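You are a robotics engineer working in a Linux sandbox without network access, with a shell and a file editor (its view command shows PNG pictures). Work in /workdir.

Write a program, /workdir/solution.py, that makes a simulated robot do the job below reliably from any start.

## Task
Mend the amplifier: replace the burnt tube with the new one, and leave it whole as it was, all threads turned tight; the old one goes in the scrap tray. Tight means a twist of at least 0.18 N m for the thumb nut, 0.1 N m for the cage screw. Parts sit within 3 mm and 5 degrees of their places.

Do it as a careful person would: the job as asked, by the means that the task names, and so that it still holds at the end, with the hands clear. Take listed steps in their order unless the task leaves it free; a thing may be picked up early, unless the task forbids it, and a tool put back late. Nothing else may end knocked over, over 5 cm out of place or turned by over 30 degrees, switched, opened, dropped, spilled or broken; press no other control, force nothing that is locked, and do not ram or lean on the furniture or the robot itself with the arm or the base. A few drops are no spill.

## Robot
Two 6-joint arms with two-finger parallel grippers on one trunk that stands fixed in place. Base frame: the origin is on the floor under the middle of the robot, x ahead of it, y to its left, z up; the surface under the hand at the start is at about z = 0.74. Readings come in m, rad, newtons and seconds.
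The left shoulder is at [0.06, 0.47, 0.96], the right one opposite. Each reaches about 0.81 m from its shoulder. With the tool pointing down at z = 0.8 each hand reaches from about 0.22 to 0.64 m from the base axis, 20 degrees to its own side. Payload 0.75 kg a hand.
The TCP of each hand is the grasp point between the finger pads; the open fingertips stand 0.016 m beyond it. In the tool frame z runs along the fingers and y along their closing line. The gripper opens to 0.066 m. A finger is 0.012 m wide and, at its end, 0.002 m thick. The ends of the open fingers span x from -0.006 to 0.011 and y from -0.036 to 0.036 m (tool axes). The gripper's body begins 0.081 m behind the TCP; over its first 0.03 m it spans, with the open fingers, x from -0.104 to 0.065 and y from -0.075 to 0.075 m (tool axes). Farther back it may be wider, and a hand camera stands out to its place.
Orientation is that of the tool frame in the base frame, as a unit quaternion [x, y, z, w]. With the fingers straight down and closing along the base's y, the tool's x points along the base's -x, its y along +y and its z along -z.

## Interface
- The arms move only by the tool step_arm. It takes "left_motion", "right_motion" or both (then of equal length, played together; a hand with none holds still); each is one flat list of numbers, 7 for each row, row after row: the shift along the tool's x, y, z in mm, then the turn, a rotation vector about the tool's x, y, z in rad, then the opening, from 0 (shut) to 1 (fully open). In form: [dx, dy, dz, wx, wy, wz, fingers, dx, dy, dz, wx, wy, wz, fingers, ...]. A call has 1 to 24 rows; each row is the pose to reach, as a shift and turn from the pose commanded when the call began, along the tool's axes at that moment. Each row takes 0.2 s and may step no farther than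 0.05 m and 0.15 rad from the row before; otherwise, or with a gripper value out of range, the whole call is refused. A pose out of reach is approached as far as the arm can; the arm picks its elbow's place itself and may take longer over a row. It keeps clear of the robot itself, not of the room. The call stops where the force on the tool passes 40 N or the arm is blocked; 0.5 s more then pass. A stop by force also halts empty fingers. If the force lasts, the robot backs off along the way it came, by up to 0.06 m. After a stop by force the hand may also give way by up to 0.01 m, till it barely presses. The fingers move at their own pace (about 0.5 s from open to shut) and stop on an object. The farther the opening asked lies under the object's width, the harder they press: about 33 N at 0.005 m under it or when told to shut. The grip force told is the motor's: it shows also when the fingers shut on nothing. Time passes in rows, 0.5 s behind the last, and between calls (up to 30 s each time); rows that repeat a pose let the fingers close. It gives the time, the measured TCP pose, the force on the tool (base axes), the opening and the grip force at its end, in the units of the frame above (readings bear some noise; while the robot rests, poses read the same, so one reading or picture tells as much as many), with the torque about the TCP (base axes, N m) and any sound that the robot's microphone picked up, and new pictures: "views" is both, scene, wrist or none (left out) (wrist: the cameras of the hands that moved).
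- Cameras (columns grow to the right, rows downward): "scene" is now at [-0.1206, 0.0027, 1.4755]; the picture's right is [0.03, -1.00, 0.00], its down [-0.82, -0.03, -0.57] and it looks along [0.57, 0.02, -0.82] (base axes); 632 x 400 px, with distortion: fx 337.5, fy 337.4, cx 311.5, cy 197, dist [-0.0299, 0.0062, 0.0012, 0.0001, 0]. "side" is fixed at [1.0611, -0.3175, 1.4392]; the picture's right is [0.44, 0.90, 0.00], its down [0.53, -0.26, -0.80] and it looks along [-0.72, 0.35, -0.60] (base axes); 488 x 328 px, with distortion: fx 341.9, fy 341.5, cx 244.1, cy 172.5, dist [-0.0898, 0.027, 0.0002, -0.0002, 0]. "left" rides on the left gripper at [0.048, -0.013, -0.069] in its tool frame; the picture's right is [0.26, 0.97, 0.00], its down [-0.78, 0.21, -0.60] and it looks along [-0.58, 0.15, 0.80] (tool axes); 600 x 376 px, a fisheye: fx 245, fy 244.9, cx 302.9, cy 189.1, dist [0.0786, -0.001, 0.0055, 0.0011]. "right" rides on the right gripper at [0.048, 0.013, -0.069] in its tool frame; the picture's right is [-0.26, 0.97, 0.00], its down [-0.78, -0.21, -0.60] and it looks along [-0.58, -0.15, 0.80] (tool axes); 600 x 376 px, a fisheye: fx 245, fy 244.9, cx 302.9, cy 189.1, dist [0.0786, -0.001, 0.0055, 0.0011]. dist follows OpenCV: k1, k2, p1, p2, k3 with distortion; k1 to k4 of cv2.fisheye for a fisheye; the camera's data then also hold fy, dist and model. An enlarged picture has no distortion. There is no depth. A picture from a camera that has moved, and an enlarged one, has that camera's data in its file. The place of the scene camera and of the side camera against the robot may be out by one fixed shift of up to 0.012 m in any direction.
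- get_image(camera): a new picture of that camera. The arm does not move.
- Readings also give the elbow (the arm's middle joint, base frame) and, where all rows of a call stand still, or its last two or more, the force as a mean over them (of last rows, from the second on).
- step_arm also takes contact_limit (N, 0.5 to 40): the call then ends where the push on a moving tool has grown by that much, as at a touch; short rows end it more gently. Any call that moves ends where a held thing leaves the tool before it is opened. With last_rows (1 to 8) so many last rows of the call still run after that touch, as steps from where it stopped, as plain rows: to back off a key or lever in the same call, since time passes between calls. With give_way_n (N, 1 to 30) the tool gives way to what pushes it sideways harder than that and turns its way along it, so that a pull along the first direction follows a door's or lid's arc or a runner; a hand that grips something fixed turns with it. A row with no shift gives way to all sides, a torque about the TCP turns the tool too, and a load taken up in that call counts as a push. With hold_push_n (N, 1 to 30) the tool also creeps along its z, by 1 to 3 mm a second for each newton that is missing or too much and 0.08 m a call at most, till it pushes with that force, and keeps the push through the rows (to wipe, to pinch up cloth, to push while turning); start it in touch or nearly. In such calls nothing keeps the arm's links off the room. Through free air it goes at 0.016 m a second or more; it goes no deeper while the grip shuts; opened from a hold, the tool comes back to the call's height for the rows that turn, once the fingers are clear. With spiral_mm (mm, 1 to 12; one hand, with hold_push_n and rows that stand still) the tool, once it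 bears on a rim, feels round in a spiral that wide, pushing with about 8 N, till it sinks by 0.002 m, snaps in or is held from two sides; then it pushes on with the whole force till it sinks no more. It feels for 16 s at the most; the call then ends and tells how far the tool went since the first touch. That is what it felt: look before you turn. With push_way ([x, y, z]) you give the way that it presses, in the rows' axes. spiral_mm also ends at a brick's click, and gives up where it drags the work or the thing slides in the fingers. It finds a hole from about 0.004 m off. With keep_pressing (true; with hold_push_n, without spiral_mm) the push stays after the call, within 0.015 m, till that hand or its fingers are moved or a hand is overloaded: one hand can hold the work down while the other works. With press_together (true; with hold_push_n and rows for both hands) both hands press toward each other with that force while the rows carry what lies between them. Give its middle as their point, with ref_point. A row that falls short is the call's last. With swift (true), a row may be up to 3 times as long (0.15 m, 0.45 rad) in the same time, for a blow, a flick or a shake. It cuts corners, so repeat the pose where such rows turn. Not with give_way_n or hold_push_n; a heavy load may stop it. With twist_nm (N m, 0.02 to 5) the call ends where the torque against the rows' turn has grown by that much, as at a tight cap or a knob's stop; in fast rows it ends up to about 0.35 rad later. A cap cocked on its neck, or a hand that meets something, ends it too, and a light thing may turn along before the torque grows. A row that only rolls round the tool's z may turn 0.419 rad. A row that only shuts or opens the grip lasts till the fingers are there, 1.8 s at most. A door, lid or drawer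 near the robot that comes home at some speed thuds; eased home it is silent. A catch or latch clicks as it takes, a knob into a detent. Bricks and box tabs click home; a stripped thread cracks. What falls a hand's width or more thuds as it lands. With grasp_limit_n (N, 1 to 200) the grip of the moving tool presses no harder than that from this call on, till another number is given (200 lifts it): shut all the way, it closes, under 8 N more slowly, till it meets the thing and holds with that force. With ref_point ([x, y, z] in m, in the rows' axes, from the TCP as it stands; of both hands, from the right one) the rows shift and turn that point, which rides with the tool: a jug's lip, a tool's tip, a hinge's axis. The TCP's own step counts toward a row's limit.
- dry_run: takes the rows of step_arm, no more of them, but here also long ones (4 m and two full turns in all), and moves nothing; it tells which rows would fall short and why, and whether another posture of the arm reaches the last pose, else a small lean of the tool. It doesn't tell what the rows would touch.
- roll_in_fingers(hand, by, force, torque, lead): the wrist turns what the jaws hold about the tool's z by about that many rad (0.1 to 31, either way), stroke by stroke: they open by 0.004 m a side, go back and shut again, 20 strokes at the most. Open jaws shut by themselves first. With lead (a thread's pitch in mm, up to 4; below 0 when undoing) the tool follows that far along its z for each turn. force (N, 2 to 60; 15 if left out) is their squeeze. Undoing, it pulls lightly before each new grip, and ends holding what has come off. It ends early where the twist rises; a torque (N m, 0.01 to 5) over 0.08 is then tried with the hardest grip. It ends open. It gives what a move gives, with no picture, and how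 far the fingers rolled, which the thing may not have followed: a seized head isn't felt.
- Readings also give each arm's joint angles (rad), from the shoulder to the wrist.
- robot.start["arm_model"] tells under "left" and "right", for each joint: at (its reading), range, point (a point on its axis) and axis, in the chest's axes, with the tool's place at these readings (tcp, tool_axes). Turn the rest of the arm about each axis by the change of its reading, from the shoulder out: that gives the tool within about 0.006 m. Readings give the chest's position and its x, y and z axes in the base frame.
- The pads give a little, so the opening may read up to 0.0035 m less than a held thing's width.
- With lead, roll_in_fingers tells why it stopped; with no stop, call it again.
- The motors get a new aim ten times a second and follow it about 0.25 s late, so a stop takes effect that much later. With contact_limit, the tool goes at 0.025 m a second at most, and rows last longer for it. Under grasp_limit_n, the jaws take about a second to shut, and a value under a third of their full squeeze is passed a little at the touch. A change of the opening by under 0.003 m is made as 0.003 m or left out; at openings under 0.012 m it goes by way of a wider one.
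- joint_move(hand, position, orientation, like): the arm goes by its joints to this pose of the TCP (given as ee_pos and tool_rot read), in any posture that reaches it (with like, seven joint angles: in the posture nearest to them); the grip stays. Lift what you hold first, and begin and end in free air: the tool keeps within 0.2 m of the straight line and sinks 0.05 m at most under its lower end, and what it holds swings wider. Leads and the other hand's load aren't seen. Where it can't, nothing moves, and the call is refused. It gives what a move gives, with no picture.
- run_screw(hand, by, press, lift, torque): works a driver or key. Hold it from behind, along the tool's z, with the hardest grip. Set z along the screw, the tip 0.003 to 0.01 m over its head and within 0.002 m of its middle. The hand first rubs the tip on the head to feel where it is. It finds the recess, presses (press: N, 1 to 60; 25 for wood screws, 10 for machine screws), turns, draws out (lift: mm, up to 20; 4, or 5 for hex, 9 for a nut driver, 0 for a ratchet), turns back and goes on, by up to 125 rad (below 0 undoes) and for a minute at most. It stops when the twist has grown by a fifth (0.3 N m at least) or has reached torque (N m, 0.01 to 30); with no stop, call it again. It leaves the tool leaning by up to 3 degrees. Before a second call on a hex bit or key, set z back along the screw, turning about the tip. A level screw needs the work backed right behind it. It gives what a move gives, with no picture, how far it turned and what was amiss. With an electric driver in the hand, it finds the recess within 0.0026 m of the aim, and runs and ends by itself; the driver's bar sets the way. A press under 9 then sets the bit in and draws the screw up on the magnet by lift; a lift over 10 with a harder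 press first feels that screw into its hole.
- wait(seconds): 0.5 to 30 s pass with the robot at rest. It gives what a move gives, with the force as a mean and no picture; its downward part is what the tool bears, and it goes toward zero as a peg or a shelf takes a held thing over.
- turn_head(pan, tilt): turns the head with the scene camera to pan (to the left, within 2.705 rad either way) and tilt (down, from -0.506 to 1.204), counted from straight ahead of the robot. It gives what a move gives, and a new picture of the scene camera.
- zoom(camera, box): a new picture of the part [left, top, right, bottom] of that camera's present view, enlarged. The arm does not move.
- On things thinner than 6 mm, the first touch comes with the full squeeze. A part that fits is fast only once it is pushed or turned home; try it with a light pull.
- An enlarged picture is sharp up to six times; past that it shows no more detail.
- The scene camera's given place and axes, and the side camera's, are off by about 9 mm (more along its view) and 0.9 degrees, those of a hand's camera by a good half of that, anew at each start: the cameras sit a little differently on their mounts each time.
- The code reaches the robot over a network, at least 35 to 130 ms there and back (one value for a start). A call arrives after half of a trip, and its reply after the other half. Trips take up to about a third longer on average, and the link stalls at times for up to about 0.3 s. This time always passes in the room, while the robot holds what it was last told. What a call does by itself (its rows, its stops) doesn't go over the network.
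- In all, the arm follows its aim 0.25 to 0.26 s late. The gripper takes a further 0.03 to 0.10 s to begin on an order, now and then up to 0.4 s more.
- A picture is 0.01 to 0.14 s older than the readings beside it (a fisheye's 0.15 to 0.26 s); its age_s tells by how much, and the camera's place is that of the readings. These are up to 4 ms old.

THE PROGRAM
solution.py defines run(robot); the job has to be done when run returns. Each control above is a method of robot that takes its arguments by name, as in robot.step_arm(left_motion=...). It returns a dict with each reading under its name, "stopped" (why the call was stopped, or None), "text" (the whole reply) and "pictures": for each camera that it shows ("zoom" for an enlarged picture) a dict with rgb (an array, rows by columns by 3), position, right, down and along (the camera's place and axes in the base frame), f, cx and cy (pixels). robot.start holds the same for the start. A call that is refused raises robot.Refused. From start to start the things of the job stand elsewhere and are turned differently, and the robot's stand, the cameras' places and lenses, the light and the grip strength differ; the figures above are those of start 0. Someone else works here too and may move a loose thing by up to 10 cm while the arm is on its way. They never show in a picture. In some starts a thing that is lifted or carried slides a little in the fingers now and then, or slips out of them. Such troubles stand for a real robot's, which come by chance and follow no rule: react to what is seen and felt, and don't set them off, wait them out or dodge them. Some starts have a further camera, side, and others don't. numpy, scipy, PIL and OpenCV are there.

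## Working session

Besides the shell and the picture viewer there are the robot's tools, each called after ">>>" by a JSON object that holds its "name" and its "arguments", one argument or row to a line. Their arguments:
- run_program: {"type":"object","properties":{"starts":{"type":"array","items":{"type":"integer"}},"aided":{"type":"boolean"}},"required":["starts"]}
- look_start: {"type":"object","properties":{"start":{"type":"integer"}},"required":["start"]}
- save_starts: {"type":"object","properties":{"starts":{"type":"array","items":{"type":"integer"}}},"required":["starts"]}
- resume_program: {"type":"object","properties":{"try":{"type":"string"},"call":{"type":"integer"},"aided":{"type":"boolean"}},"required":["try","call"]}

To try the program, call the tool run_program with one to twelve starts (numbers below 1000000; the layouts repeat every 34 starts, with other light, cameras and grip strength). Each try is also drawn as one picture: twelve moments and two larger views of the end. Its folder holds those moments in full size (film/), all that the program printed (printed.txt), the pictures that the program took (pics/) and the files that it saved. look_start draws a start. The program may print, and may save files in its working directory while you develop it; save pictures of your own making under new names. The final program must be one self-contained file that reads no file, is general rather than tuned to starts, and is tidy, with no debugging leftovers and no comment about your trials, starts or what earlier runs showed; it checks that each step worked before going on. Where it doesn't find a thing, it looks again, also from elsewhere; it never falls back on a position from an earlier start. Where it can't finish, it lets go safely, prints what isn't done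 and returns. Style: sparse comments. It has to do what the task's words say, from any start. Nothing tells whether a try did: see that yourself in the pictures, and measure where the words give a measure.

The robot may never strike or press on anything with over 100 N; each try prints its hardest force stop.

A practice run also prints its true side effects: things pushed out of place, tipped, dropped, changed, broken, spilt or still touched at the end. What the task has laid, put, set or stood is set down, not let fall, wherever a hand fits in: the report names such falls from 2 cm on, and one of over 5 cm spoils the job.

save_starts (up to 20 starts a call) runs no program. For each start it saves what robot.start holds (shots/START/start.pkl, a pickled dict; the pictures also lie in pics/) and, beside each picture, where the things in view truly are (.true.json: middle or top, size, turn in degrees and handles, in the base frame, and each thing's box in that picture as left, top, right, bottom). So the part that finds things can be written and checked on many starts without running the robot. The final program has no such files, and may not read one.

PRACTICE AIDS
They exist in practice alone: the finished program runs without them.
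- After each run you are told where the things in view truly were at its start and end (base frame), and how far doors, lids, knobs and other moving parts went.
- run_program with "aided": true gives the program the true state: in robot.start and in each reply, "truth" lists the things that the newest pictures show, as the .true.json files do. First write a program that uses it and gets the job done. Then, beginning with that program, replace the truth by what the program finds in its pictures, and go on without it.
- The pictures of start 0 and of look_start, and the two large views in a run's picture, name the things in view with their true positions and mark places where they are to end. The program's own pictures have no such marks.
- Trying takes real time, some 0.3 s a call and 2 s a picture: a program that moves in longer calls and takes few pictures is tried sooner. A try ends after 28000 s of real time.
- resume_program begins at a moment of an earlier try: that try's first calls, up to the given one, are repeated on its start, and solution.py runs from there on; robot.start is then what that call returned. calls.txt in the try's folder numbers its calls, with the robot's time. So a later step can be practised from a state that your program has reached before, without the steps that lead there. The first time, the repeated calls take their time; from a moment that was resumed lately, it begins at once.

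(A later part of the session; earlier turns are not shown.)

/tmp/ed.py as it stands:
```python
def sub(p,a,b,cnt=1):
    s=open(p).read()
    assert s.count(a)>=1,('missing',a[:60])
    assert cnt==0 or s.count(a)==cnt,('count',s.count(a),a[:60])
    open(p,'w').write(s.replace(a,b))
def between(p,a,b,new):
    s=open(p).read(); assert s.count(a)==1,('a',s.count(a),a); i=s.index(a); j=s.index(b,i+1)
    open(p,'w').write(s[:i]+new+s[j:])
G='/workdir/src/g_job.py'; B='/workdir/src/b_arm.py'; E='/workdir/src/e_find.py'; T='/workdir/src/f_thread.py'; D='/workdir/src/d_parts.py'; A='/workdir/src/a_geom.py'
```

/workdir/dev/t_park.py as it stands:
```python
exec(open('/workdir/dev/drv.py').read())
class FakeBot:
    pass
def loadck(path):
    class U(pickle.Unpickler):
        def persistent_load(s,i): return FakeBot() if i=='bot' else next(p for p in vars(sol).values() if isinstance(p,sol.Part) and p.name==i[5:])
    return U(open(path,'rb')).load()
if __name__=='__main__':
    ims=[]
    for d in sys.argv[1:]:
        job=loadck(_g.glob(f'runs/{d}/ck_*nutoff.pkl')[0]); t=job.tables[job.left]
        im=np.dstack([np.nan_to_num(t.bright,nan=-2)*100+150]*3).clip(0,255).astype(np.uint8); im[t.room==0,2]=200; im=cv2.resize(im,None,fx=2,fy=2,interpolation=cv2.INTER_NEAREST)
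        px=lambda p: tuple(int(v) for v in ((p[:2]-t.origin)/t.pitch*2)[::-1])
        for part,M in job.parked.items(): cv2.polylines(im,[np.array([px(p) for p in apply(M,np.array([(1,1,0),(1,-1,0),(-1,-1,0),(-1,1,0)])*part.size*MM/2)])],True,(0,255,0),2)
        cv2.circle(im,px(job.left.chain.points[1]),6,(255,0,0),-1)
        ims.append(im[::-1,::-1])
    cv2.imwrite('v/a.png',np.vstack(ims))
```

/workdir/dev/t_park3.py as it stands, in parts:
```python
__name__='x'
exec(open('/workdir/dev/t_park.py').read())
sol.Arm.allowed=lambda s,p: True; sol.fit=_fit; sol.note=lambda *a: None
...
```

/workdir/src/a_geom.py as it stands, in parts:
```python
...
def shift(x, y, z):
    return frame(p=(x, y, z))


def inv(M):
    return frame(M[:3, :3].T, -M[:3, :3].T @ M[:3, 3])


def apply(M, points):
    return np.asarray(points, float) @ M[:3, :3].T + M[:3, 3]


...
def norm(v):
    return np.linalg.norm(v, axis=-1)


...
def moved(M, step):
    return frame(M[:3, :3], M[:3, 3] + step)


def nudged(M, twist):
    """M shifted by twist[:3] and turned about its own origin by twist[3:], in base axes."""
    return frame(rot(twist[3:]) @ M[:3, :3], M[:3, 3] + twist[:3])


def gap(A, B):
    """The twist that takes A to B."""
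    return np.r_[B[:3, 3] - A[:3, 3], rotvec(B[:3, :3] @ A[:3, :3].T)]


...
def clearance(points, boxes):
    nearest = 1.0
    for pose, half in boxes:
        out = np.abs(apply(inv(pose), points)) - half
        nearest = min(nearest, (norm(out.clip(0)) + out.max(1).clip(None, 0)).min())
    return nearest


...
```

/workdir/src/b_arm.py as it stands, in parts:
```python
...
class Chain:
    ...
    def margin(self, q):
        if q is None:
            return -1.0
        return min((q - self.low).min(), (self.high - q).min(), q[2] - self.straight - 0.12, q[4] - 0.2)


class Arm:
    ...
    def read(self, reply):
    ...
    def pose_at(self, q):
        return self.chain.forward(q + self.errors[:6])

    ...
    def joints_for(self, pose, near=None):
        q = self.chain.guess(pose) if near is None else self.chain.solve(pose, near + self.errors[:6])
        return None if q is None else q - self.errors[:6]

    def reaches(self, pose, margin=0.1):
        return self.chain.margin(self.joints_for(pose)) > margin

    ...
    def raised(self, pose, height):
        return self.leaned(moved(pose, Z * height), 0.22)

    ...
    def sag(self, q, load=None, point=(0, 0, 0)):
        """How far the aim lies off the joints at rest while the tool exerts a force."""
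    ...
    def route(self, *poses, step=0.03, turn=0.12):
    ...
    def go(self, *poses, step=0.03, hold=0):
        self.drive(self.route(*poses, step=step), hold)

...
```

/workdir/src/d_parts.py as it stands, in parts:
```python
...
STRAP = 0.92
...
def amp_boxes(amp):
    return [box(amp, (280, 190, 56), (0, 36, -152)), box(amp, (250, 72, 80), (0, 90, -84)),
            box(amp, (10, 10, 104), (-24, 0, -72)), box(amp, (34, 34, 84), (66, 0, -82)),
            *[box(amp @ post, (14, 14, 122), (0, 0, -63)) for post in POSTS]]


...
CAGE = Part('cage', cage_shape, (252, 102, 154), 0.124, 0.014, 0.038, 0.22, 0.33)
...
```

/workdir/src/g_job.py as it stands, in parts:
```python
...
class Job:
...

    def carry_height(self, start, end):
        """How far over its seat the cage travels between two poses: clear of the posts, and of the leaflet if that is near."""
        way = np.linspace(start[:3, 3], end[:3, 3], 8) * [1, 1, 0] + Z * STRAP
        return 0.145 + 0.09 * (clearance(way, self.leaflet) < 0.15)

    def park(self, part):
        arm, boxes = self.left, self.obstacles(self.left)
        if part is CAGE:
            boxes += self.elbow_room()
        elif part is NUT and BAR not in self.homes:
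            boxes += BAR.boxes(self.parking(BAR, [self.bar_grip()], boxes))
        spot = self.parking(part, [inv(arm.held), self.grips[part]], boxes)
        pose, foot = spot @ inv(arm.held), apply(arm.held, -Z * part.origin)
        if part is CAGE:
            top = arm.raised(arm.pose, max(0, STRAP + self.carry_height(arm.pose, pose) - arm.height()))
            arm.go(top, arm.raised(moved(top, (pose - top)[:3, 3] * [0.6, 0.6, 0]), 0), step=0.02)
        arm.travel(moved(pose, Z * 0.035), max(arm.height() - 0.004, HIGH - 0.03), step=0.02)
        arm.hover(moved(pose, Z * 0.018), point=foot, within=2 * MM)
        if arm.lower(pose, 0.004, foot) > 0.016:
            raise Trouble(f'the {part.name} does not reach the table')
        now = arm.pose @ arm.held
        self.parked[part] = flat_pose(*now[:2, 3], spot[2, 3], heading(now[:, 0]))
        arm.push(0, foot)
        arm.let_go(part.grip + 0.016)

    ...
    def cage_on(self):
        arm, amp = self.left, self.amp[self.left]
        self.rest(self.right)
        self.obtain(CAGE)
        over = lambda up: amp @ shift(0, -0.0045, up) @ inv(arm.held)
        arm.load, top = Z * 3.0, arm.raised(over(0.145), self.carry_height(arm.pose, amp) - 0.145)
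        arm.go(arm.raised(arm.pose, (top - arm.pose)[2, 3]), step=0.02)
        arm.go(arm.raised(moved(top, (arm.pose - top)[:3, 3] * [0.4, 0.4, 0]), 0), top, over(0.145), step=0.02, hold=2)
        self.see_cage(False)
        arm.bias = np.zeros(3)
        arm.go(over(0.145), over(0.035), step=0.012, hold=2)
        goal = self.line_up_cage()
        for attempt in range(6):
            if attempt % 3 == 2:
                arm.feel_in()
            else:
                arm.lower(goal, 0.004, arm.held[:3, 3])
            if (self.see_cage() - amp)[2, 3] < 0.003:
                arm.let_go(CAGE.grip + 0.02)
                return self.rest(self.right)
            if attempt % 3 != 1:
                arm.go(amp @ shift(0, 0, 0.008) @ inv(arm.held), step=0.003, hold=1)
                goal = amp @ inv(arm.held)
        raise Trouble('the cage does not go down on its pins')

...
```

```bash
cd /workdir; cp -r src old/src_088; grep -n "def nudged" -A4 src/a_geom.py; grep -n "def gap" -A4 src/a_geom.py; cat > /tmp/e1.py <<'E'
exec(open('/tmp/ed.py').read())
between(G,"    def carry_height(self, start, end):","    def park(self, part):",'''    def cage_way(self, end):
        """Poses that take the held cage up and across to over a pose, level all the way, and turn it far from the amplifier."""
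        arm, start, amp = self.left, self.left.pose, self.amp[self.left]
        line = np.linspace(start[:3, 3], end[:3, 3], 8) * [1, 1, 0] + Z * STRAP
        height = STRAP + (0.235 if clearance(line, self.leaflet) < 0.15 else 0.16)
        start, end = (moved(M, Z * (height - (M @ arm.held)[2, 3])) for M in (start, end))
        leaving = norm((end - amp)[:2, 3]) > norm((start - amp)[:2, 3])
        shares = [(0, 0)] * int(leaving) + [(0.6 * leaving + 0.4 * t, t) for t in np.linspace(0, 1, 6)] + [(1, 1)] * int(not leaving)
        return [arm.raised(nudged(start, gap(start, end) * np.repeat(share, 3)), 0) for share in shares]

''')
sub(G,'''            top = arm.raised(arm.pose, max(0, STRAP + self.carry_height(arm.pose, pose) - arm.height()))
            arm.go(top, arm.raised(moved(top, (pose - top)[:3, 3] * [0.6, 0.6, 0]), 0), step=0.02)
''','''            arm.go(*self.cage_way(pose), step=0.02)
''')
sub(G,'''        arm.load, top = Z * 3.0, arm.raised(over(0.145), self.carry_height(arm.pose, amp) - 0.145)
        arm.go(arm.raised(arm.pose, (top - arm.pose)[2, 3]), step=0.02)
        arm.go(arm.raised(moved(top, (arm.pose - top)[:3, 3] * [0.4, 0.4, 0]), 0), top, over(0.145), step=0.02, hold=2)
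''','''        arm.load, (top, *across) = Z * 3.0, self.cage_way(over(0))
        arm.go(top, step=0.02)
        arm.go(*across, over(0.145), step=0.02, hold=2)
''')
E
python /tmp/e1.py; sed -n 186,204p src/g_job.py; cat > dev/t_carry.py <<'E'
exec(open('/workdir/dev/t_park.py').read().split("if __name__")[0])
np.set_printoptions(suppress=True,linewidth=200)
for f in sorted(_g.glob('runs/0[78]*/ck_*nuttight.pkl')):
  try:
    job=loadck(f); arm=job.left; amp=job.amp[arm]; CAGE=sol.CAGE
    lying=job.parked[CAGE]; grip=job.grips[CAGE]; arm.held=inv(grip); arm.load=Z*3.
    arm.q=arm.joints_for(lying@grip); arm.aim=arm.q+arm.sag(arm.q)
    over=lambda up: amp@shift(0,-0.0045,up)@inv(arm.held)
    top,*across=job.cage_way(over(0))
    arm.q=arm.joints_for(top); arm.aim=arm.q+arm.sag(arm.q)
    path=arm.route(*across,over(0.145),step=0.02)
    corners=np.array([(x,y,z) for x in np.linspace(-.126,.126,19) for y in (-.051,-.025,0,.025,.051) for z in (-.124,-0.06,0)])
    out=[]
    for i,q in enumerate(path):
        q=q-arm.sag(q); M=arm.pose_at(q); C=M@arm.held; P=apply(C,corners)
        out.append((np.degrees(np.arccos(C[2,2].clip(-1,1))),sol.clearance(P,sol.amp_boxes(amp))*1000,sol.clearance(P,job.leaflet)*1000,q[2]-arm.chain.straight,arm.chain.margin(q),q[4],np.abs(q-path[max(0,i-1)]).max()))
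    out=np.array(out); d=f.split('/')[1]
    print(d,int(d.split('start')[1])%34,'rows',len(path),'z',round((top@arm.held)[2,3],3),'tilt %.1f clear %.0f leaflet %.0f bend %.2f margin %.2f q5 %.2f'%(out[:,0].max(),out[:-2,1].min(),out[:,2].min(),out[:,3].min(),out[:,4].min(),out[:,5].min()))
  except Exception as e: print(f,repr(e))
E
python dev/t_carry.py
```

```text
79:def nudged(M, twist):
80-    """M shifted by twist[:3] and turned about its own origin by twist[3:], in base axes."""
81-    return frame(rot(twist[3:]) @ M[:3, :3], M[:3, 3] + twist[:3])
82-
83-
84:def gap(A, B):
85-    """The twist that takes A to B."""
86-    return np.r_[B[:3, 3] - A[:3, 3], rotvec(B[:3, :3] @ A[:3, :3].T)]
87-
88-
        return [box(pose, (part.size[0] + 74, part.size[1] + 74, 280), (0, 0, 0)) for part, pose in self.parked.items() if part is not CAGE]

    def cage_way(self, end):
        """Poses that take the held cage up and across to over a pose, level all the way, and turn it far from the amplifier."""
        arm, start, amp = self.left, self.left.pose, self.amp[self.left]
        line = np.linspace(start[:3, 3], end[:3, 3], 8) * [1, 1, 0] + Z * STRAP
        height = STRAP + (0.235 if clearance(line, self.leaflet) < 0.15 else 0.16)
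        start, end = (moved(M, Z * (height - (M @ arm.held)[2, 3])) for M in (start, end))
        leaving = norm((end - amp)[:2, 3]) > norm((start - amp)[:2, 3])
        shares = [(0, 0)] * int(leaving) + [(0.6 * leaving + 0.4 * t, t) for t in np.linspace(0, 1, 6)] + [(1, 1)] * int(not leaving)
        return [arm.raised(nudged(start, gap(start, end) * np.repeat(share, 3)), 0) for share in shares]

    def park(self, part):
        arm, boxes = self.left, self.obstacles(self.left)
        if part is CAGE:
            boxes += self.elbow_room()
        elif part is NUT and BAR not in self.homes:
            boxes += BAR.boxes(self.parking(BAR, [self.bar_grip()], boxes))
        spot = self.parking(part, [inv(arm.held), self.grips[part]], boxes)
runs/080_start344/ck_915.6_nuttight.pkl AttributeError("'Job' object has no attribute 'leaflet'")
runs/080_start351/ck_931.7_nuttight.pkl AttributeError("'Job' object has no attribute 'leaflet'")
runs/080_start352/ck_998.4_nuttight.pkl AttributeError("'Job' object has no attribute 'leaflet'")
runs/080_start355/ck_1103.9_nuttight.pkl AttributeError("'Job' object has no attribute 'leaflet'")
runs/080_start358/ck_1166.4_nuttight.pkl AttributeError("'Job' object has no attribute 'leaflet'")
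runs/080_start360/ck_845.4_nuttight.pkl AttributeError("'Job' object has no attribute 'leaflet'")
runs/080_start364/ck_942.0_nuttight.pkl AttributeError("'Job' object has no attribute 'leaflet'")
081_start351 11 rows 35 z 1.08 tilt 1.9 clear 29 leaflet 95 bend 0.70 margin 0.45 q5 0.65
081_start367 27 rows 28 z 1.08 tilt 1.2 clear 31 leaflet 89 bend 0.70 margin 0.57 q5 1.39
081_start373 33 rows 28 z 1.08 tilt 1.1 clear 31 leaflet 156 bend 0.70 margin 0.54 q5 1.40
081_start414 6 rows 25 z 1.08 tilt 0.9 clear 32 leaflet 116 bend 0.70 margin 0.58 q5 1.36
081_start421 13 rows 27 z 1.08 tilt 1.0 clear 32 leaflet 122 bend 0.69 margin 0.57 q5 1.38
081_start424 16 rows 25 z 1.08 tilt 0.9 clear 31 leaflet 129 bend 0.71 margin 0.56 q5 1.37
081_start425 17 rows 31 z 1.08 tilt 1.5 clear 29 leaflet 158 bend 0.72 margin 0.60 q5 0.84
081_start427 19 rows 30 z 1.08 tilt 1.4 clear 30 leaflet 182 bend 0.72 margin 0.60 q5 0.88
088_start442 0 rows 25 z 1.08 tilt 0.9 clear 32 leaflet 120 bend 0.71 margin 0.56 q5 1.38
088_start443 1 rows 34 z 1.155 tilt 2.5 clear 64 leaflet 30 bend 0.21 margin 0.09 q5 1.16
088_start450 8 rows 28 z 1.08 tilt 1.1 clear 32 leaflet 91 bend 0.70 margin 0.54 q5 1.39
088_start451 9 rows 30 z 1.08 tilt 1.5 clear 30 leaflet 144 bend 0.71 margin 0.59 q5 0.88
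088_start452 10 rows 30 z 1.08 tilt 1.4 clear 30 leaflet 137 bend 0.71 margin 0.59 q5 0.84
088_start453 11 rows 35 z 1.08 tilt 1.9 clear 29 leaflet 93 bend 0.69 margin 0.45 q5 0.65
088_start457 15 rows 28 z 1.08 tilt 1.2 clear 30 leaflet 172 bend 0.70 margin 0.58 q5 1.11
088_start460 18 rows 31 z 1.08 tilt 1.7 clear 29 leaflet 136 bend 0.72 margin 0.60 q5 0.84
088_start467 25 rows 27 z 1.08 tilt 1.1 clear 32 leaflet 169 bend 0.68 margin 0.53 q5 1.41
088_start473 31 rows 31 z 1.155 tilt 0.7 clear 57 leaflet 18 bend 0.32 margin 0.03 q5 1.72
088_start490 14 rows 33 z 1.08 tilt 1.8 clear 30 leaflet 129 bend 0.71 margin 0.59 q5 0.88
```

```bash
cd /workdir; cat > /tmp/t1.py <<'E'
exec(open('/workdir/dev/t_park.py').read().split("if __name__")[0])
np.set_printoptions(suppress=True,linewidth=200)
for d in ('088_start473','088_start443'):
    job=loadck(_g.glob(f'runs/{d}/ck_*nuttight.pkl')[0]); arm=job.left; amp=job.amp[arm]; CAGE=sol.CAGE
    lying=job.parked[CAGE]; grip=job.grips[CAGE]; arm.held=inv(grip); arm.load=Z*3.
    arm.q=arm.joints_for(lying@grip); arm.aim=arm.q+arm.sag(arm.q)
    over=lambda up: amp@shift(0,-0.0045,up)@inv(arm.held)
    print(arm.chain.low.round(2),arm.chain.high.round(2),arm.chain.straight)
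    for M in job.cage_way(over(0)): q=arm.joints_for(M); print(M[:3,3].round(3),q.round(2),round(arm.chain.margin(q),2))
E
python /tmp/t1.py
```

```text
[-3.05 -1.82  0.03 -3.05 -1.83 -3.05] [3.05 1.22 3.11 3.05 2.2  3.05] 0.19595532447415698
[0.296 0.481 1.177] [-0.05 -0.34  1.51  0.02  1.95  1.07] 0.25
[0.3   0.455 1.177] [ 0.06 -0.32  1.5   0.02  1.95  0.79] 0.25
[0.304 0.429 1.177] [ 0.17 -0.3   1.48  0.02  1.94  0.5 ] 0.25
[0.308 0.402 1.177] [ 0.26 -0.27  1.45  0.01  1.94  0.21] 0.26
[0.312 0.376 1.177] [ 0.35 -0.23  1.41  0.01  1.94 -0.09] 0.26
[0.316 0.35  1.177] [ 0.44 -0.18  1.37  0.01  1.94 -0.4 ] 0.26
[0.347 0.153 1.177] [ 0.83  0.43  0.53  0.01  2.16 -0.  ] 0.04
[-3.05 -1.82  0.03 -3.05 -1.83 -3.05] [3.05 1.22 3.11 3.05 2.2  3.05] 0.19613299682138052
[0.582 0.346 1.177] [ 0.31  0.23  1.02 -0.23  1.23  0.32] 0.7
[0.564 0.315 1.177] [ 0.3   0.18  1.1  -0.01  1.18 -0.01] 0.78
[0.546 0.284 1.177] [ 0.29  0.17  1.1   0.22  1.22 -0.35] 0.79
[0.528 0.253 1.177] [ 0.29  0.21  1.04  0.4   1.33 -0.65] 0.73
[0.51  0.222 1.177] [ 0.3   0.31  0.91  0.54  1.5  -0.88] 0.59
[0.492 0.191 1.177] [ 0.34  0.46  0.67  0.64  1.72 -1.04] 0.35
[ 0.356 -0.041  1.177] [ 0.92  0.61  0.42  0.39  1.51 -0.56] 0.1
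```

```bash
cd /workdir; cat > /tmp/e2.py <<'E'
exec(open('/tmp/ed.py').read())
between(G,"    def cage_way(self, end):","    def park(self, part):",'''    def cage_way(self, end):
        """Poses that take the held cage up and across to over a pose, level all the way, and turn it far from the amplifier."""
        arm, start, amp = self.left, self.left.pose, self.amp[self.left]
        line = np.linspace(start[:3, 3], end[:3, 3], 8) * [1, 1, 0] + Z * STRAP
        leaving = norm((end - amp)[:2, 3]) > norm((start - amp)[:2, 3])
        shares = [(0, 0)] * int(leaving) + [(0.6 * leaving + 0.4 * t, t) for t in np.linspace(0, 1, 6)] + [(1, 1)] * int(not leaving)
        for height in (0.235, 0.21, 0.185, 0.16) if clearance(line, self.leaflet) < 0.15 else (0.16,):
            start, end = (moved(M, Z * (STRAP + height - (M @ arm.held)[2, 3])) for M in (start, end))
            way = [arm.raised(nudged(start, gap(start, end) * np.repeat(share, 3)), 0) for share in shares]
            if all(arm.reaches(M, 0.02) for M in way):
                break
        return way

''')
E
python /tmp/e2.py; python dev/t_carry.py | grep -v Error | tail -4; cat runs/088_start451/printed.txt | cut -c1-200; grep -n "^# " runs/088_start451/log.txt | grep -v "miss" | cut -c1-200 | awk '/===== amp/,/===== u0/' | head -30;  grep -n "^# " runs/088_start451/log.txt | grep -v "miss" | cut -c1-200 | awk '/===== d0/,/===== d1/' | head -50
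```

```text
088_start460 18 rows 31 z 1.08 tilt 1.7 clear 29 leaflet 136 bend 0.72 margin 0.60 q5 0.84
088_start467 25 rows 27 z 1.08 tilt 1.1 clear 32 leaflet 169 bend 0.68 margin 0.53 q5 1.41
088_start473 31 rows 31 z 1.155 tilt 0.7 clear 57 leaflet 18 bend 0.32 margin 0.03 q5 1.72
088_start490 14 rows 33 z 1.08 tilt 1.8 clear 30 leaflet 129 bend 0.71 margin 0.59 q5 0.88
find the amplifier: the head camera does not make out the cage
   at call 55 ('Trouble', ['find_amp:78', 'note_seat:405'])
find the amplifier: the head camera does not make out the cage
   at call 63 ('Trouble', ['find_amp:78', 'note_seat:405'])
tighten the left cage screw: a cage screw does not stand in its hole
   at call 753 ('Trouble', ['do_screw:124', 'thread_of:111'])
tighten the left cage screw: a cage screw does not stand in its hole
   at call 877 ('Trouble', ['do_screw:124', 'thread_of:111'])
tighten the left cage screw: a cage screw does not stand in its hole
   at call 1004 ('Trouble', ['do_screw:124', 'thread_of:111'])
['d1@1275'] t=1954 n=1277 real=2238 cpu=84
65:# ===== amp
66:# fit0 cage_shape v=6 at [411.2   8.2 919.7] moved [-0.8 -1.8 -0.3] [0. 0. 0.] merit 0.58
67:# fit1 cage_shape v=6 at [411.9  11.1 919.5] moved [-0.1  1.1 -0.5] [ 0.   0.  -0.5] merit 0.58
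68:# fit2 leaflet_shape v=8 at [637.3 101.7 740. ] moved [20.3 -8.3  0. ] [0.  0.  2.3] merit 0.31
69:# fit3 leaflet_shape v=8 at [643.9 -59.8 740. ] moved [ 26.9 -69.8   0. ] [0.  0.  2.3] merit 0.57
70:# fit4 leaflet_shape v=8 at [643.9 -59.5 740. ] moved [26.9 30.5  0. ] [0.  0.  2.5] merit 0.57
77:# fit7 head_shape v=1 at [404.7 116.8 919.7] moved [-6.4  0.6  0. ] [0. 0. 0.] merit 0.26
78:# fit8 head_shape v=1 at [ 405.2 -103.2  919.7] moved [-6.  -3.4  0. ] [0. 0. 0.] merit 0.27
79:# fit10 head_shape v=1 at [415.9 106.3 920. ] moved [ 2.5 -3.6  0. ] [0. 0. 0.] merit 0.79
80:# fit11 head_shape v=1 at [442.2 -98.  920. ] moved [-2.4  5.8  0. ] [0. 0. 0.] merit 0.47
81:# seat (0.7674838006496429, 0.5264348721501155) [ 45.2979  -0.8837 -27.7168  -3.8147   2.0151 125.9687]
83:# fit13 head_shape v=1 at [411.6 115.  919.7] moved [ 0.4 -1.2  0. ] [0. 0. 0.] merit 0.78
84:# fit14 head_shape v=1 at [ 410.8 -100.9  919.7] moved [-0.5 -1.1  0. ] [0. 0. 0.] merit 0.51
85:# fit16 head_shape v=1 at [358.7  98.5 920. ] moved [-3.1 -0.1  0. ] [0. 0. 0.] merit 0.46
86:# fit17 head_shape v=1 at [ 381.4 -113.2  920. ] moved [1.2 3.4 0. ] [0. 0. 0.] merit 0.78
88:# TROUBLE the head camera does not make out the cage Trouble ['find_amp:78', 'note_seat:405']
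89:# fit19 cage_shape v=6 at [411.2   8.2 919.7] moved [-0.8 -1.8 -0.3] [0. 0. 0.] merit 0.58
90:# fit20 cage_shape v=6 at [411.9  11.1 919.5] moved [-0.1  1.1 -0.5] [ 0.   0.  -0.5] merit 0.58
91:# fit21 leaflet_shape v=8 at [637.3 101.7 740. ] moved [20.3 -8.3  0. ] [0.  0.  2.3] merit 0.31
92:# fit22 leaflet_shape v=8 at [643.9 -59.8 740. ] moved [ 26.9 -69.8   0. ] [0.  0.  2.3] merit 0.57
93:# fit23 leaflet_shape v=8 at [643.9 -59.5 740. ] moved [26.9 30.5  0. ] [0.  0.  2.5] merit 0.57
100:# fit26 head_shape v=1 at [411.8 115.  919.7] moved [ 0.7 -1.2  0. ] [0. 0. 0.] merit 0.76
101:# fit27 head_shape v=1 at [ 410.9 -100.6  919.7] moved [-0.3 -0.8  0. ] [0. 0. 0.] merit 0.51
102:# fit29 head_shape v=1 at [362.2  98.1 920. ] moved [-1.5 -3.5  0. ] [0. 0. 0.] merit 0.47
103:# fit30 head_shape v=1 at [ 381.6 -113.1  920. ] moved [-0.7  0.5  0. ] [0. 0. 0.] merit 0.78
104:# seat (0.7654325971919604, 0.5139924273475813) [ 1.4136  0.0195  0.0528 -2.6752  3.6526 -5.6207]
106:# fit32 head_shape v=1 at [410.2 115.  919.7] moved [-1.  -1.2  0. ] [0. 0. 0.] merit 0.76
107:# fit33 head_shape v=1 at [ 414.3 -101.9  919.7] moved [ 3.  -2.1  0. ] [0. 0. 0.] merit 0.44
108:# fit35 head_shape v=1 at [360.2  98.  920. ] moved [-1.6 -0.5  0. ] [0. 0. 0.] merit 0.45
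109:# fit36 head_shape v=1 at [ 380.5 -113.   920. ] moved [-1.8  3.5  0. ] [0. 0. 0.] merit 0.79
1000:# ===== d0
1009:# fit412 screw_shape v=1 at [410.9 114.  925.7] moved [-0.3 -2.2  0. ] [0. 0. 0.] merit 0.25
1010:# fit413 screw_shape v=1 at [411.6 112.4 925.7] moved [ 0.4 -3.8  0. ] [0. 0. 0.] merit 0.26
1011:# fit414 screw_shape v=1 at [409.7 114.1 925.7] moved [-1.4 -2.1  0. ] [0. 0. 0.] merit 0.37
1012:# fit415 screw_shape v=1 at [411.3 113.9 926.9] moved [0.7 0.3 0. ] [0. 0. 0.] merit 0.24
1013:# fit416 screw_shape v=1 at [411.1 112.7 926.9] moved [ 0.4 -0.9  0. ] [0. 0. 0.] merit 0.25
1014:# fit417 screw_shape v=1 at [409.4 113.6 926.9] moved [-1.2  0.1  0. ] [0. 0. 0.] merit 0.36
1015:# head None
1046:# fit418 screw_shape v=1 at [409.9 116.8 925.7] moved [-1.2  0.6  0. ] [0. 0. 0.] merit 0.28
1047:# fit419 screw_shape v=1 at [412.4 118.6 925.7] moved [1.2 2.4 0. ] [0. 0. 0.] merit 0.28
1048:# fit420 screw_shape v=1 at [409.5 113.9 925.7] moved [-1.6 -2.3  0. ] [0. 0. 0.] merit 0.36
1049:# fit421 screw_shape v=1 at [409.7 116.7 924.5] moved [-0.9  0.1  0. ] [0. 0. 0.] merit 0.30
1050:# fit422 screw_shape v=1 at [412.7 118.3 924.5] moved [2.1 1.7 0. ] [0. 0. 0.] merit 0.25
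1051:# fit423 screw_shape v=1 at [411.6 117.2 924.5] moved [0.9 0.6 0. ] [0. 0. 0.] merit 0.22
1052:# head None
1085:# fit424 screw_shape v=1 at [410.4 120.7 925.7] moved [-0.7  4.5  0. ] [0. 0. 0.] merit 0.20
1086:# fit425 screw_shape v=1 at [411.7 116.4 925.7] moved [0.5 0.2 0. ] [0. 0. 0.] merit 0.25
1087:# fit426 screw_shape v=1 at [413.5 117.1 925.7] moved [2.3 0.9 0. ] [0. 0. 0.] merit 0.40
1088:# fit427 screw_shape v=1 at [409.7 116.4 927.6] moved [-2.1 -1.5  0. ] [0. 0. 0.] merit 0.29
1089:# fit428 screw_shape v=1 at [411.3 116.3 927.6] moved [-0.5 -1.6  0. ] [0. 0. 0.] merit 0.25
1090:# fit429 screw_shape v=1 at [412.2 119.  927.6] moved [0.4 1.1 0. ] [0. 0. 0.] merit 0.21
1091:# head None
1122:# fit430 screw_shape v=1 at [410.5 119.2 925.7] moved [-0.7  3.   0. ] [0. 0. 0.] merit 0.28
1123:# fit431 screw_shape v=1 at [403.  112.7 925.7] moved [-8.1 -3.5  0. ] [0. 0. 0.] merit 0.16
1124:# fit432 screw_shape v=1 at [413.3 117.7 925.7] moved [2.1 1.5 0. ] [0. 0. 0.] merit 0.44
1125:# fit433 screw_shape v=1 at [409.2 114.9 923.3] moved [ 0.4 -1.3  0. ] [0. 0. 0.] merit 0.38
1126:# fit434 screw_shape v=1 at [409.2 118.9 923.3] moved [0.4 2.7 0. ] [0. 0. 0.] merit 0.34
1127:# fit435 screw_shape v=1 at [408.7 115.8 923.3] moved [-0.  -0.4  0. ] [0. 0. 0.] merit 0.10
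1128:# head None
1159:# fit436 screw_shape v=1 at [410.2 114.3 925.7] moved [-0.9 -1.9  0. ] [0. 0. 0.] merit 0.40
1160:# fit437 screw_shape v=1 at [417.1 120.2 925.7] moved [5.9 4.  0. ] [0. 0. 0.] merit 0.24
1161:# fit438 screw_shape v=1 at [411.2 114.2 925.7] moved [ 0. -2.  0.] [0. 0. 0.] merit 0.26
1162:# fit439 screw_shape v=1 at [411.8 116.2 927.6] moved [-1.  -0.3  0. ] [0. 0. 0.] merit 0.25
1163:# fit440 screw_shape v=1 at [413.  114.9 927.6] moved [ 0.1 -1.6  0. ] [0. 0. 0.] merit 0.25
1164:# fit441 screw_shape v=1 at [411.1 116.  927.6] moved [-1.7 -0.4  0. ] [0. 0. 0.] merit 0.22
1165:# head None
1166:# TROUBLE a cage screw does not stand in its hole Trouble ['do_screw:124', 'thread_of:111']
1178:# fit442 screw_shape v=1 at [413.8 117.3 925.7] moved [2.6 1.1 0. ] [0. 0. 0.] merit 0.28
1179:# fit443 screw_shape v=1 at [413.9 119.7 925.7] moved [2.8 3.5 0. ] [0. 0. 0.] merit 0.27
1180:# fit444 screw_shape v=1 at [410.1 114.5 925.7] moved [-1.1 -1.7  0. ] [0. 0. 0.] merit 0.40
1181:# fit445 screw_shape v=1 at [412.5 116.8 922.5] moved [-0.1 -0.4  0. ] [0. 0. 0.] merit 0.33
1182:# fit446 screw_shape v=1 at [412.9 117.5 922.5] moved [0.3 0.3 0. ] [0. 0. 0.] merit 0.22
1183:# fit447 screw_shape v=1 at [411.9 118.3 922.5] moved [-0.7  1.1  0. ] [0. 0. 0.] merit 0.22
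1184:# head None
1215:# fit448 screw_shape v=1 at [409.7 115.5 925.7] moved [-1.4 -0.7  0. ] [0. 0. 0.] merit 0.18
1216:# fit449 screw_shape v=1 at [414.1 119.2 925.7] moved [2.9 3.  0. ] [0. 0. 0.] merit 0.27
1217:# fit450 screw_shape v=1 at [410.2 113.9 925.7] moved [-1.  -2.3  0. ] [0. 0. 0.] merit 0.38
1218:# fit451 screw_shape v=1 at [410.2 115.6 926. ] moved [-1.1 -0.8  0. ] [0. 0. 0.] merit 0.19
1219:# fit452 screw_shape v=1 at [413.3 114.5 926. ] moved [ 1.9 -1.9  0. ] [0. 0. 0.] merit 0.25
1220:# fit453 screw_shape v=1 at [411.9 116.3 926. ] moved [ 0.5 -0.1  0. ] [0. 0. 0.] merit 0.26
```

```bash
cd /workdir; cat mont.py | head -30; grep -n "^# " runs/088_start451/log.txt | grep -v "miss" | cut -c1-200 | awk '/===== amp/,/===== u0/' | tail -12;  grep -n "^# " runs/088_start451/log.txt | grep -v "miss" | cut -c1-200 | awk '/===== cageon/,/===== d0/' | grep -v head_shape | tail -32; ls runs/088_start451/f | awk -F_ '$1>=5 && $1<=40' | tr '\n' ' '
```

```text
import sys, cv2, numpy as np
def mont(files, out, cols=2, scale=1.0, gamma=1.0):
    ims=[cv2.imread(f) if isinstance(f,str) else f for f in files]
    if scale!=1: ims=[cv2.resize(i,None,fx=scale,fy=scale,interpolation=cv2.INTER_AREA if scale<1 else cv2.INTER_CUBIC) for i in ims]
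    if gamma!=1: ims=[(255*(i/255.)**gamma).astype(np.uint8) for i in ims]
    h=max(i.shape[0] for i in ims); w=max(i.shape[1] for i in ims)
    cols=min(cols,len(ims)); rows=(len(ims)+cols-1)//cols
    M=np.zeros((rows*h,cols*w,3),np.uint8)
    for k,i in enumerate(ims):
        if i.ndim==2: i=cv2.cvtColor(i,cv2.COLOR_GRAY2BGR)
        i=i.copy()
        if isinstance(files[k],str): cv2.putText(i,files[k].split('/')[-1][:-4],(5,15),0,0.5,(0,255,0),1)
        M[k//cols*h:k//cols*h+i.shape[0],k%cols*w:k%cols*w+i.shape[1]]=i
    cv2.imwrite(out,M)
if __name__=='__main__':
    mont(sys.argv[5:],sys.argv[1],int(sys.argv[2]),float(sys.argv[3]),float(sys.argv[4]))
116:# fit42 leaflet_shape v=8 at [643.9 -59.5 740. ] moved [26.9 30.5  0. ] [0.  0.  2.5] merit 0.57
123:# fit45 head_shape v=1 at [410.3 115.1 919.7] moved [-0.8 -1.1  0. ] [0. 0. 0.] merit 0.78
124:# fit46 head_shape v=1 at [ 411.5 -100.6  919.7] moved [ 0.2 -0.8  0. ] [0. 0. 0.] merit 0.52
125:# fit48 head_shape v=1 at [413.3 107.2 920. ] moved [ 7.7 -0.6  0. ] [0. 0. 0.] merit 0.21
126:# fit49 head_shape v=1 at [326.2 -95.6 920. ] moved [-2.2 -1.8  0. ] [0. 0. 0.] merit 0.29
127:# seat (0.783082491821713, 0.5248765817470966) [ 0.093   0.1918 -0.6446 -1.0232  8.2496  0.2202]
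129:# fit51 head_shape v=1 at [411.  115.  919.7] moved [-0.2 -1.2  0. ] [0. 0. 0.] merit 0.78
130:# fit52 head_shape v=1 at [ 411.2 -101.   919.7] moved [-0.  -1.2  0. ] [0. 0. 0.] merit 0.53
131:# fit54 head_shape v=1 at [361.2  98.1 920. ] moved [-2.6 -2.5  0. ] [0. 0. 0.] merit 0.52
132:# fit55 head_shape v=1 at [ 380.9 -113.2  920. ] moved [-1.3  1.4  0. ] [0. 0. 0.] merit 0.78
133:# seat (0.5499441889628603, 0.7697161295347743) [-30.3583 -16.6385  -9.2732   0.0921   3.4741  96.0397]
135:# ===== u0
842:# ===== cageon
851:# fit205 cage_shape v=3 at [433.4 343.1 864. ] moved [-0.  -0.4  0. ] [ 0.   0.  -0.5] merit 0.60
852:# fit206 cage_shape v=3 at [433.5 343.  864. ] moved [0.5 1.  0. ] [ 0.   0.  -0.5] merit 0.60
867:# heads 1.13 [[3.7, -2.2, 137.2], [3.7, -11.2, 141.7]] [1.2 0.2 0.1]
873:# heads 0.91 [[3.5, -3.2, 37.6], [0.1, -3.4, 39.3]] [-0.  -0.8 -0.8]
881:# heads 1.0 [[-0.7, 2.8, 30.6], [0.0, 3.1, 28.9]] [-0.4 -0.8 -0.7]
893:# heads 1.18 [[2.5, -5.2, 18.2], [0.3, -1.4, 21.3]] [ 0.8  0.  -0.6]
905:# heads 1.17 [[3.4, -3.3, 16.7], [0.1, -0.5, 18.3]] [ 0.4  0.  -0. ]
911:# heads 1.09 [[2.9, -0.1, 18.4], [-1.2, 0.4, 17.8]] [-0.2  0.1  0.4]
925:# heads 1.27 [[0.9, -0.1, 16.4], [-3.6, -0.1, 16.6]] [0.1 0.1 0.6]
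931:# heads 1.24 [[2.0, -0.6, 17.8], [-1.5, -1.1, 18.5]] [ 0.2 -0.1  0.7]
935:# heads 1.2 [[2.7, -0.3, 13.7], [-1.6, -1.0, 14.3]] [ 0.2 -0.2  0.6]
941:# heads 1.25 [[1.7, 0.2, 16.6], [-2.3, 0.8, 16.6]] [ 0.  -0.2  0.5]
945:# heads 1.24 [[1.0, 0.3, 15.4], [-2.4, 1.3, 14.6]] [-0.2 -0.1  0.5]
951:# heads 1.21 [[1.6, 1.1, 15.9], [-1.6, -0.6, 16.7]] [ 0.2 -0.   0.7]
955:# heads 1.13 [[2.4, -0.4, 12.7], [-2.6, -1.7, 11.5]] [-0.3  0.1  1. ]
965:# heads 1.19 [[3.0, -0.2, 12.4], [-0.3, 2.2, 13.3]] [ 0.3 -0.1  0.3]
971:# heads 1.21 [[-4.9, 0.6, 17.4], [-2.3, 2.1, 16.9]] [-0.1 -0.1  0.8]
981:# heads 1.26 [[4.9, 0.4, 16.4], [0.8, -0.7, 17.9]] [0.4 0.3 1.1]
987:# heads 1.23 [[1.8, 0.8, 16.3], [-0.6, 1.0, 16.7]] [ 0.1 -0.3  0.9]
991:# heads 1.16 [[2.6, -0.3, 13.4], [-1.4, 0.6, 12.1]] [-0.4 -0.2  1. ]
995:# heads 1.14 [[1.2, -1.0, -0.4], [2.1, 5.1, 0.5]] [ 0.3 -0.6 -0.1]
1000:# ===== d0
005_0.jpg 006_0.jpg 007_0.jpg 008_0.jpg 009_0.jpg 010_0.jpg 011_0.jpg 012_0.jpg 013_0.jpg 014_0.jpg 015_0.jpg 016_0.jpg 017_0.jpg 018_0.jpg 019_0.jpg 019_1.jpg 019_2.jpg 020_0.jpg 020_1.jpg 020_2.jpg 021_0.jpg 021_1.jpg 021_2.jpg 022_0.jpg 022_1.jpg 022_2.jpg 023_0.jpg 023_1.jpg 023_2.jpg 024_0.jpg 025_0.jpg 026_0.jpg 027_0.jpg 028_0.jpg 029_0.jpg 030_0.jpg 031_0.jpg 032_0.jpg 033_0.jpg 034_0.jpg 035_0.jpg 036_0.jpg 037_0.jpg 038_0.jpg 038_1.jpg 038_2.jpg 039_0.jpg 039_1.jpg 039_2.jpg 040_0.jpg 040_1.jpg 040_2.jpg 
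```

```bash
cd /workdir; grep -n "def seated_cage" -B42 -A32 src/e_find.py
```

```text
30-    count = np.isfinite(stack).sum(0)
31-    return np.take_along_axis(np.sort(stack, 0), (share * np.maximum(count - 1, 0) + 0.5).astype(int)[None], 0)[0]
32-
33-
34-def find_cage(views, height, xs=(0.1, 0.72), ys=(-0.4, 0.62)):
35-    """The cage, by two light screw heads on a dark strap at a height; its y points away from the robot."""
36-    plan = Plan(xs, ys, 0.002)
37-    round_it = [(np.round(4.2 * np.cos(a)).astype(int), np.round(4.2 * np.sin(a)).astype(int)) for a in np.arange(8) * np.pi / 4]
38-    greys = np.stack([plan.paint(view, height + 0.003, 0.45 if view.tool is not None else 1.0).mean(-1) for view in views])
39-    dots = [cv2.blur(g, (3, 3)) - np.max([np.roll(g, step, (0, 1)) for step in round_it], 0) for g in np.nan_to_num(greys, nan=9.0)]
40-    dots = np.where(np.isfinite(greys), np.clip(dots, 0, 0.3), np.nan)
41-    dot = np.nansum(dots, 0) / (np.isfinite(dots).sum(0) + 2)
42-    grey = np.nan_to_num(middle(greys), nan=5.0)
43-    peaks = np.argwhere(dot == ndimage.maximum_filter(dot, 9))
44-    peaks = peaks[np.argsort(-dot[tuple(peaks.T)])[:40]]
45-    best, pose = 0.0, None
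46-    for i, a in enumerate(peaks):
47-        for b in peaks[:i]:
48-            A, B = plan.xy[tuple(a)], plan.xy[tuple(b)]
49-            strap = plan.at(grey, A + np.r_[0.07:0.25:0.02, 0.75:0.94:0.02][:, None] * (B - A))
50-            score = np.sqrt(dot[tuple(a)] * dot[tuple(b)]) / (1 + (strap.std() / 0.15) ** 2)
51-            if abs(norm(B - A) - 2 * SCREW_SPAN) < 0.007 + 0.008 * (len(views) == 1) and strap.mean() < np.median(grey) - 0.2 and score > best:
52-                best, pose = score, flat_pose(*(A + B) / 2, height, heading(B - A))
53-    if pose is not None and pose[:2, 1] @ pose[:2, 3] < 0:
54-        pose = pose @ frame(rot(Z * np.pi))
55-    return pose, best
56-
57-
58-def screw_heads(cage, view, reach=3.5):
59-    """Where the heads that lie on the cage's strap are, and the merits of their fits."""
60-    poses, merits = zip(*(fit(head_shape, cage @ post, [view], (reach, reach, 0), grain=0.4) for post in POSTS))
61-    return np.array(poses)[:, :3, 3], merits
62-
63-
64-def tipped(before, after):
65-    """Whether a screw's head looks changed between two pairs of view and place; its recess, which spins, is left out."""
66-    grid = np.stack(np.meshgrid(*[np.arange(-10, 10.1, 0.25)] * 2, 3), -1)[:, :, 0] * MM
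67-    old, new = (np.log(view.sample(view.grey, view.project(head + grid)) + 14) for view, head in (before, after))
68-    rim = np.float32(np.abs(norm(grid[..., :2]) - 5.05 * MM) < 1.85 * MM)
69-    return cv2.matchTemplate(new, old[12:-12, 12:-12], cv2.TM_CCOEFF_NORMED, mask=rim[12:-12, 12:-12].copy()).max() < 0.9
70-
71-
72:def seated_cage(guess, view):
73-    """The cage on the amplifier in one picture of its front, or None; the span of its screw heads tells the depth."""
74-    found = []
75-    for pose in [M for M in (guess, find_cage([view], STRAP)[0]) if M is not None]:
76-        for reach in (8, 3.5):
77-            heads = screw_heads(pose, view, reach)[0]
78-            heads = view.eye + (heads - view.eye) * 2 * SCREW_SPAN / norm(heads[1] - heads[0])
79-            pose = flat_pose(*heads.mean(0), heading(heads[1] - heads[0]))
80-        pose = fit(cage_face_shape, pose, [view], (2.5, 4, 4), (1.5, 1, 1), 0.4)[0]
81-        found.append((min(screw_heads(pose, view)[1]), pose))
82-    merit, pose = max(found, key=lambda pair: pair[0])
83-    return pose if merit > 0.5 else None
84-
85-
86-def held_cage(guess, view):
87-    """The cage near a guess in a picture of its front, and how well its screw heads agree.
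88-
89-    Bars and rims repeat, so the bright heads tell which is which.
90-    """
91-    found = []
92-    for step in (0, 1, -1, 2, -2, 3, -3):
93-        pose = fit(cage_frame_shape, guess @ shift(0, 0, step * 0.008), [view], (14, 0, 6), (0, 6, 0), 0.7)[0]
94-        pose = fit(cage_face_shape, pose, [view], (BARS / 2, 0, 2), (0, 1, 0), 0.6)[0]
95-        found += [(sum(screw_heads(M, view)[1]), M) for M in (pose @ shift(k * BARS * MM, 0, 0) for k in range(-2, 3))]
96-        merit, best = max(found, key=lambda pair: pair[0] - 6 * norm((pair[1] - guess)[:3, 3]))
97-        if merit > 1.15:
98-            break
99-    return fit(cage_face_shape, best, [view], (2, 0, 2), (0.6, 1, 1), 0.4)[0], merit
100-
101-
102-class Table(Plan):
103-    """Brightness, redness and yellowness of a level plane in one camera, each against the bare table."""
104-
```

```bash
cd /workdir; rm -f v/a.png; cd runs/088_start451/f; python ../../../mont.py ../../../v/a.png 4 1.0 1.0 009_0.jpg 010_0.jpg 011_0.jpg 012_0.jpg 050_0.jpg 051_0.jpg 053_0.jpg 054_0.jpg 055_0.jpg 412_0.jpg 413_0.jpg 414_0.jpg 2>&1 | tail -1; ls ../pics | sed -n 30,60p | tr '\n' ' '; cd /workdir; for r in runs/088_*; do echo $r $(grep "^# seat" $r/log.txt | sed 's/# seat//; s/\(\.[0-9][0-9]\)[0-9]*/\1/g' | tr -s ' '); done
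```

```text
023_left.png 024_right.json 024_right.png 027_left.json 027_left.png 028_right.json 028_right.png 032_left.json 032_left.png 033_right.json 033_right.png 036_left.json 036_left.png 037_right.json 037_right.png 039_left.json 039_left.png 040_right.json 040_right.png 043_left.json 043_left.png 044_right.json 044_right.png 046_left.json 046_left.png 047_right.json 047_right.png 050_left.json 050_left.png 051_right.json 051_right.png runs/088_start442 (0.81, 0.81) [ 3.48 -0.39 2.96 -1.10 4.89 3.29] (0.81, 0.81) [-0.07 -0.02 -0.13 -0.90 0.23 -1.57]
runs/088_start443 (0.83, 0.81) [-13.60 13.77 20.05 0.36 12.17 18.60] (0.83, 0.82) [0.03 0.12 0.08 0.27 1.24 1.37]
runs/088_start446 (0.83, 0.81) [-4.02 21.99 8.41 0.44 0.45 8.32] (0.83, 0.81) [ 0.20 -0.17 0.03 0.57 1.50 0.62]
runs/088_start450 (0.81, 0.83) [ 4.00 -5.73 -1.07 0.21 12.02 -15.42] (0.82, 0.83) [-0.50 -0.18 0.46 0. 0. -0.62]
runs/088_start451 (0.76, 0.52) [ 45.29 -0.88 -27.71 -3.81 2.01 125.96] (0.76, 0.51) [ 1.41 0.01 0.05 -2.67 3.65 -5.62] (0.78, 0.52) [ 0.09 0.19 -0.64 -1.02 8.24 0.22] (0.54, 0.76) [-30.35 -16.63 -9.27 0.09 3.47 96.03]
runs/088_start452 (0.83, 0.82) [ 20.81 -27.64 3.95 -6.00 2.67 -14.18] (0.83, 0.82) [-0.18 -0.17 0.32 0.66 -1.05 -2.33]
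runs/088_start453 (0.82, 0.81) [-12.31 -11.40 17.71 1.72 1.46 -9.62] (0.82, 0.82) [-0.02 0.03 0.06 0.40 1.04 0.22]
runs/088_start457 (0.80, 0.82) [-18.81 5.76 1.21 3.40 19.63 -1.92 ] (0.81, 0.81) [ 0.34 0.11 -0.44 -0.61 5.45 -1.20]
runs/088_start460 (0.83, 0.83) [ 3.60 -3.46 -1.70 -2.74 9.10 12.16] (0.83, 0.83) [ 0.10 0.02 0.00 -0.30 2.31 -1.92]
runs/088_start467 (0.81, 0.82) [-0.83 20.56 3.20 5.74 9.27 0.85] (0.81, 0.82) [ 0.50 -0.06 -0.58 4.04 -1.97 2.38]
runs/088_start473 (0.83, 0.79) [ 18.78 -0.61 10.96 -0.84 -1.63 -10.52 ] (0.83, 0.78) [-0.08 -0.04 0.08 1.17 -1.59 -0.27]
runs/088_start490 (0.82, 0.82) [-1.28 0.71 5.64 1.52 6.98 2.58] (0.81, 0.81) [ 0.45 -0.03 -0.41 2.85 3.96 2.51]
```

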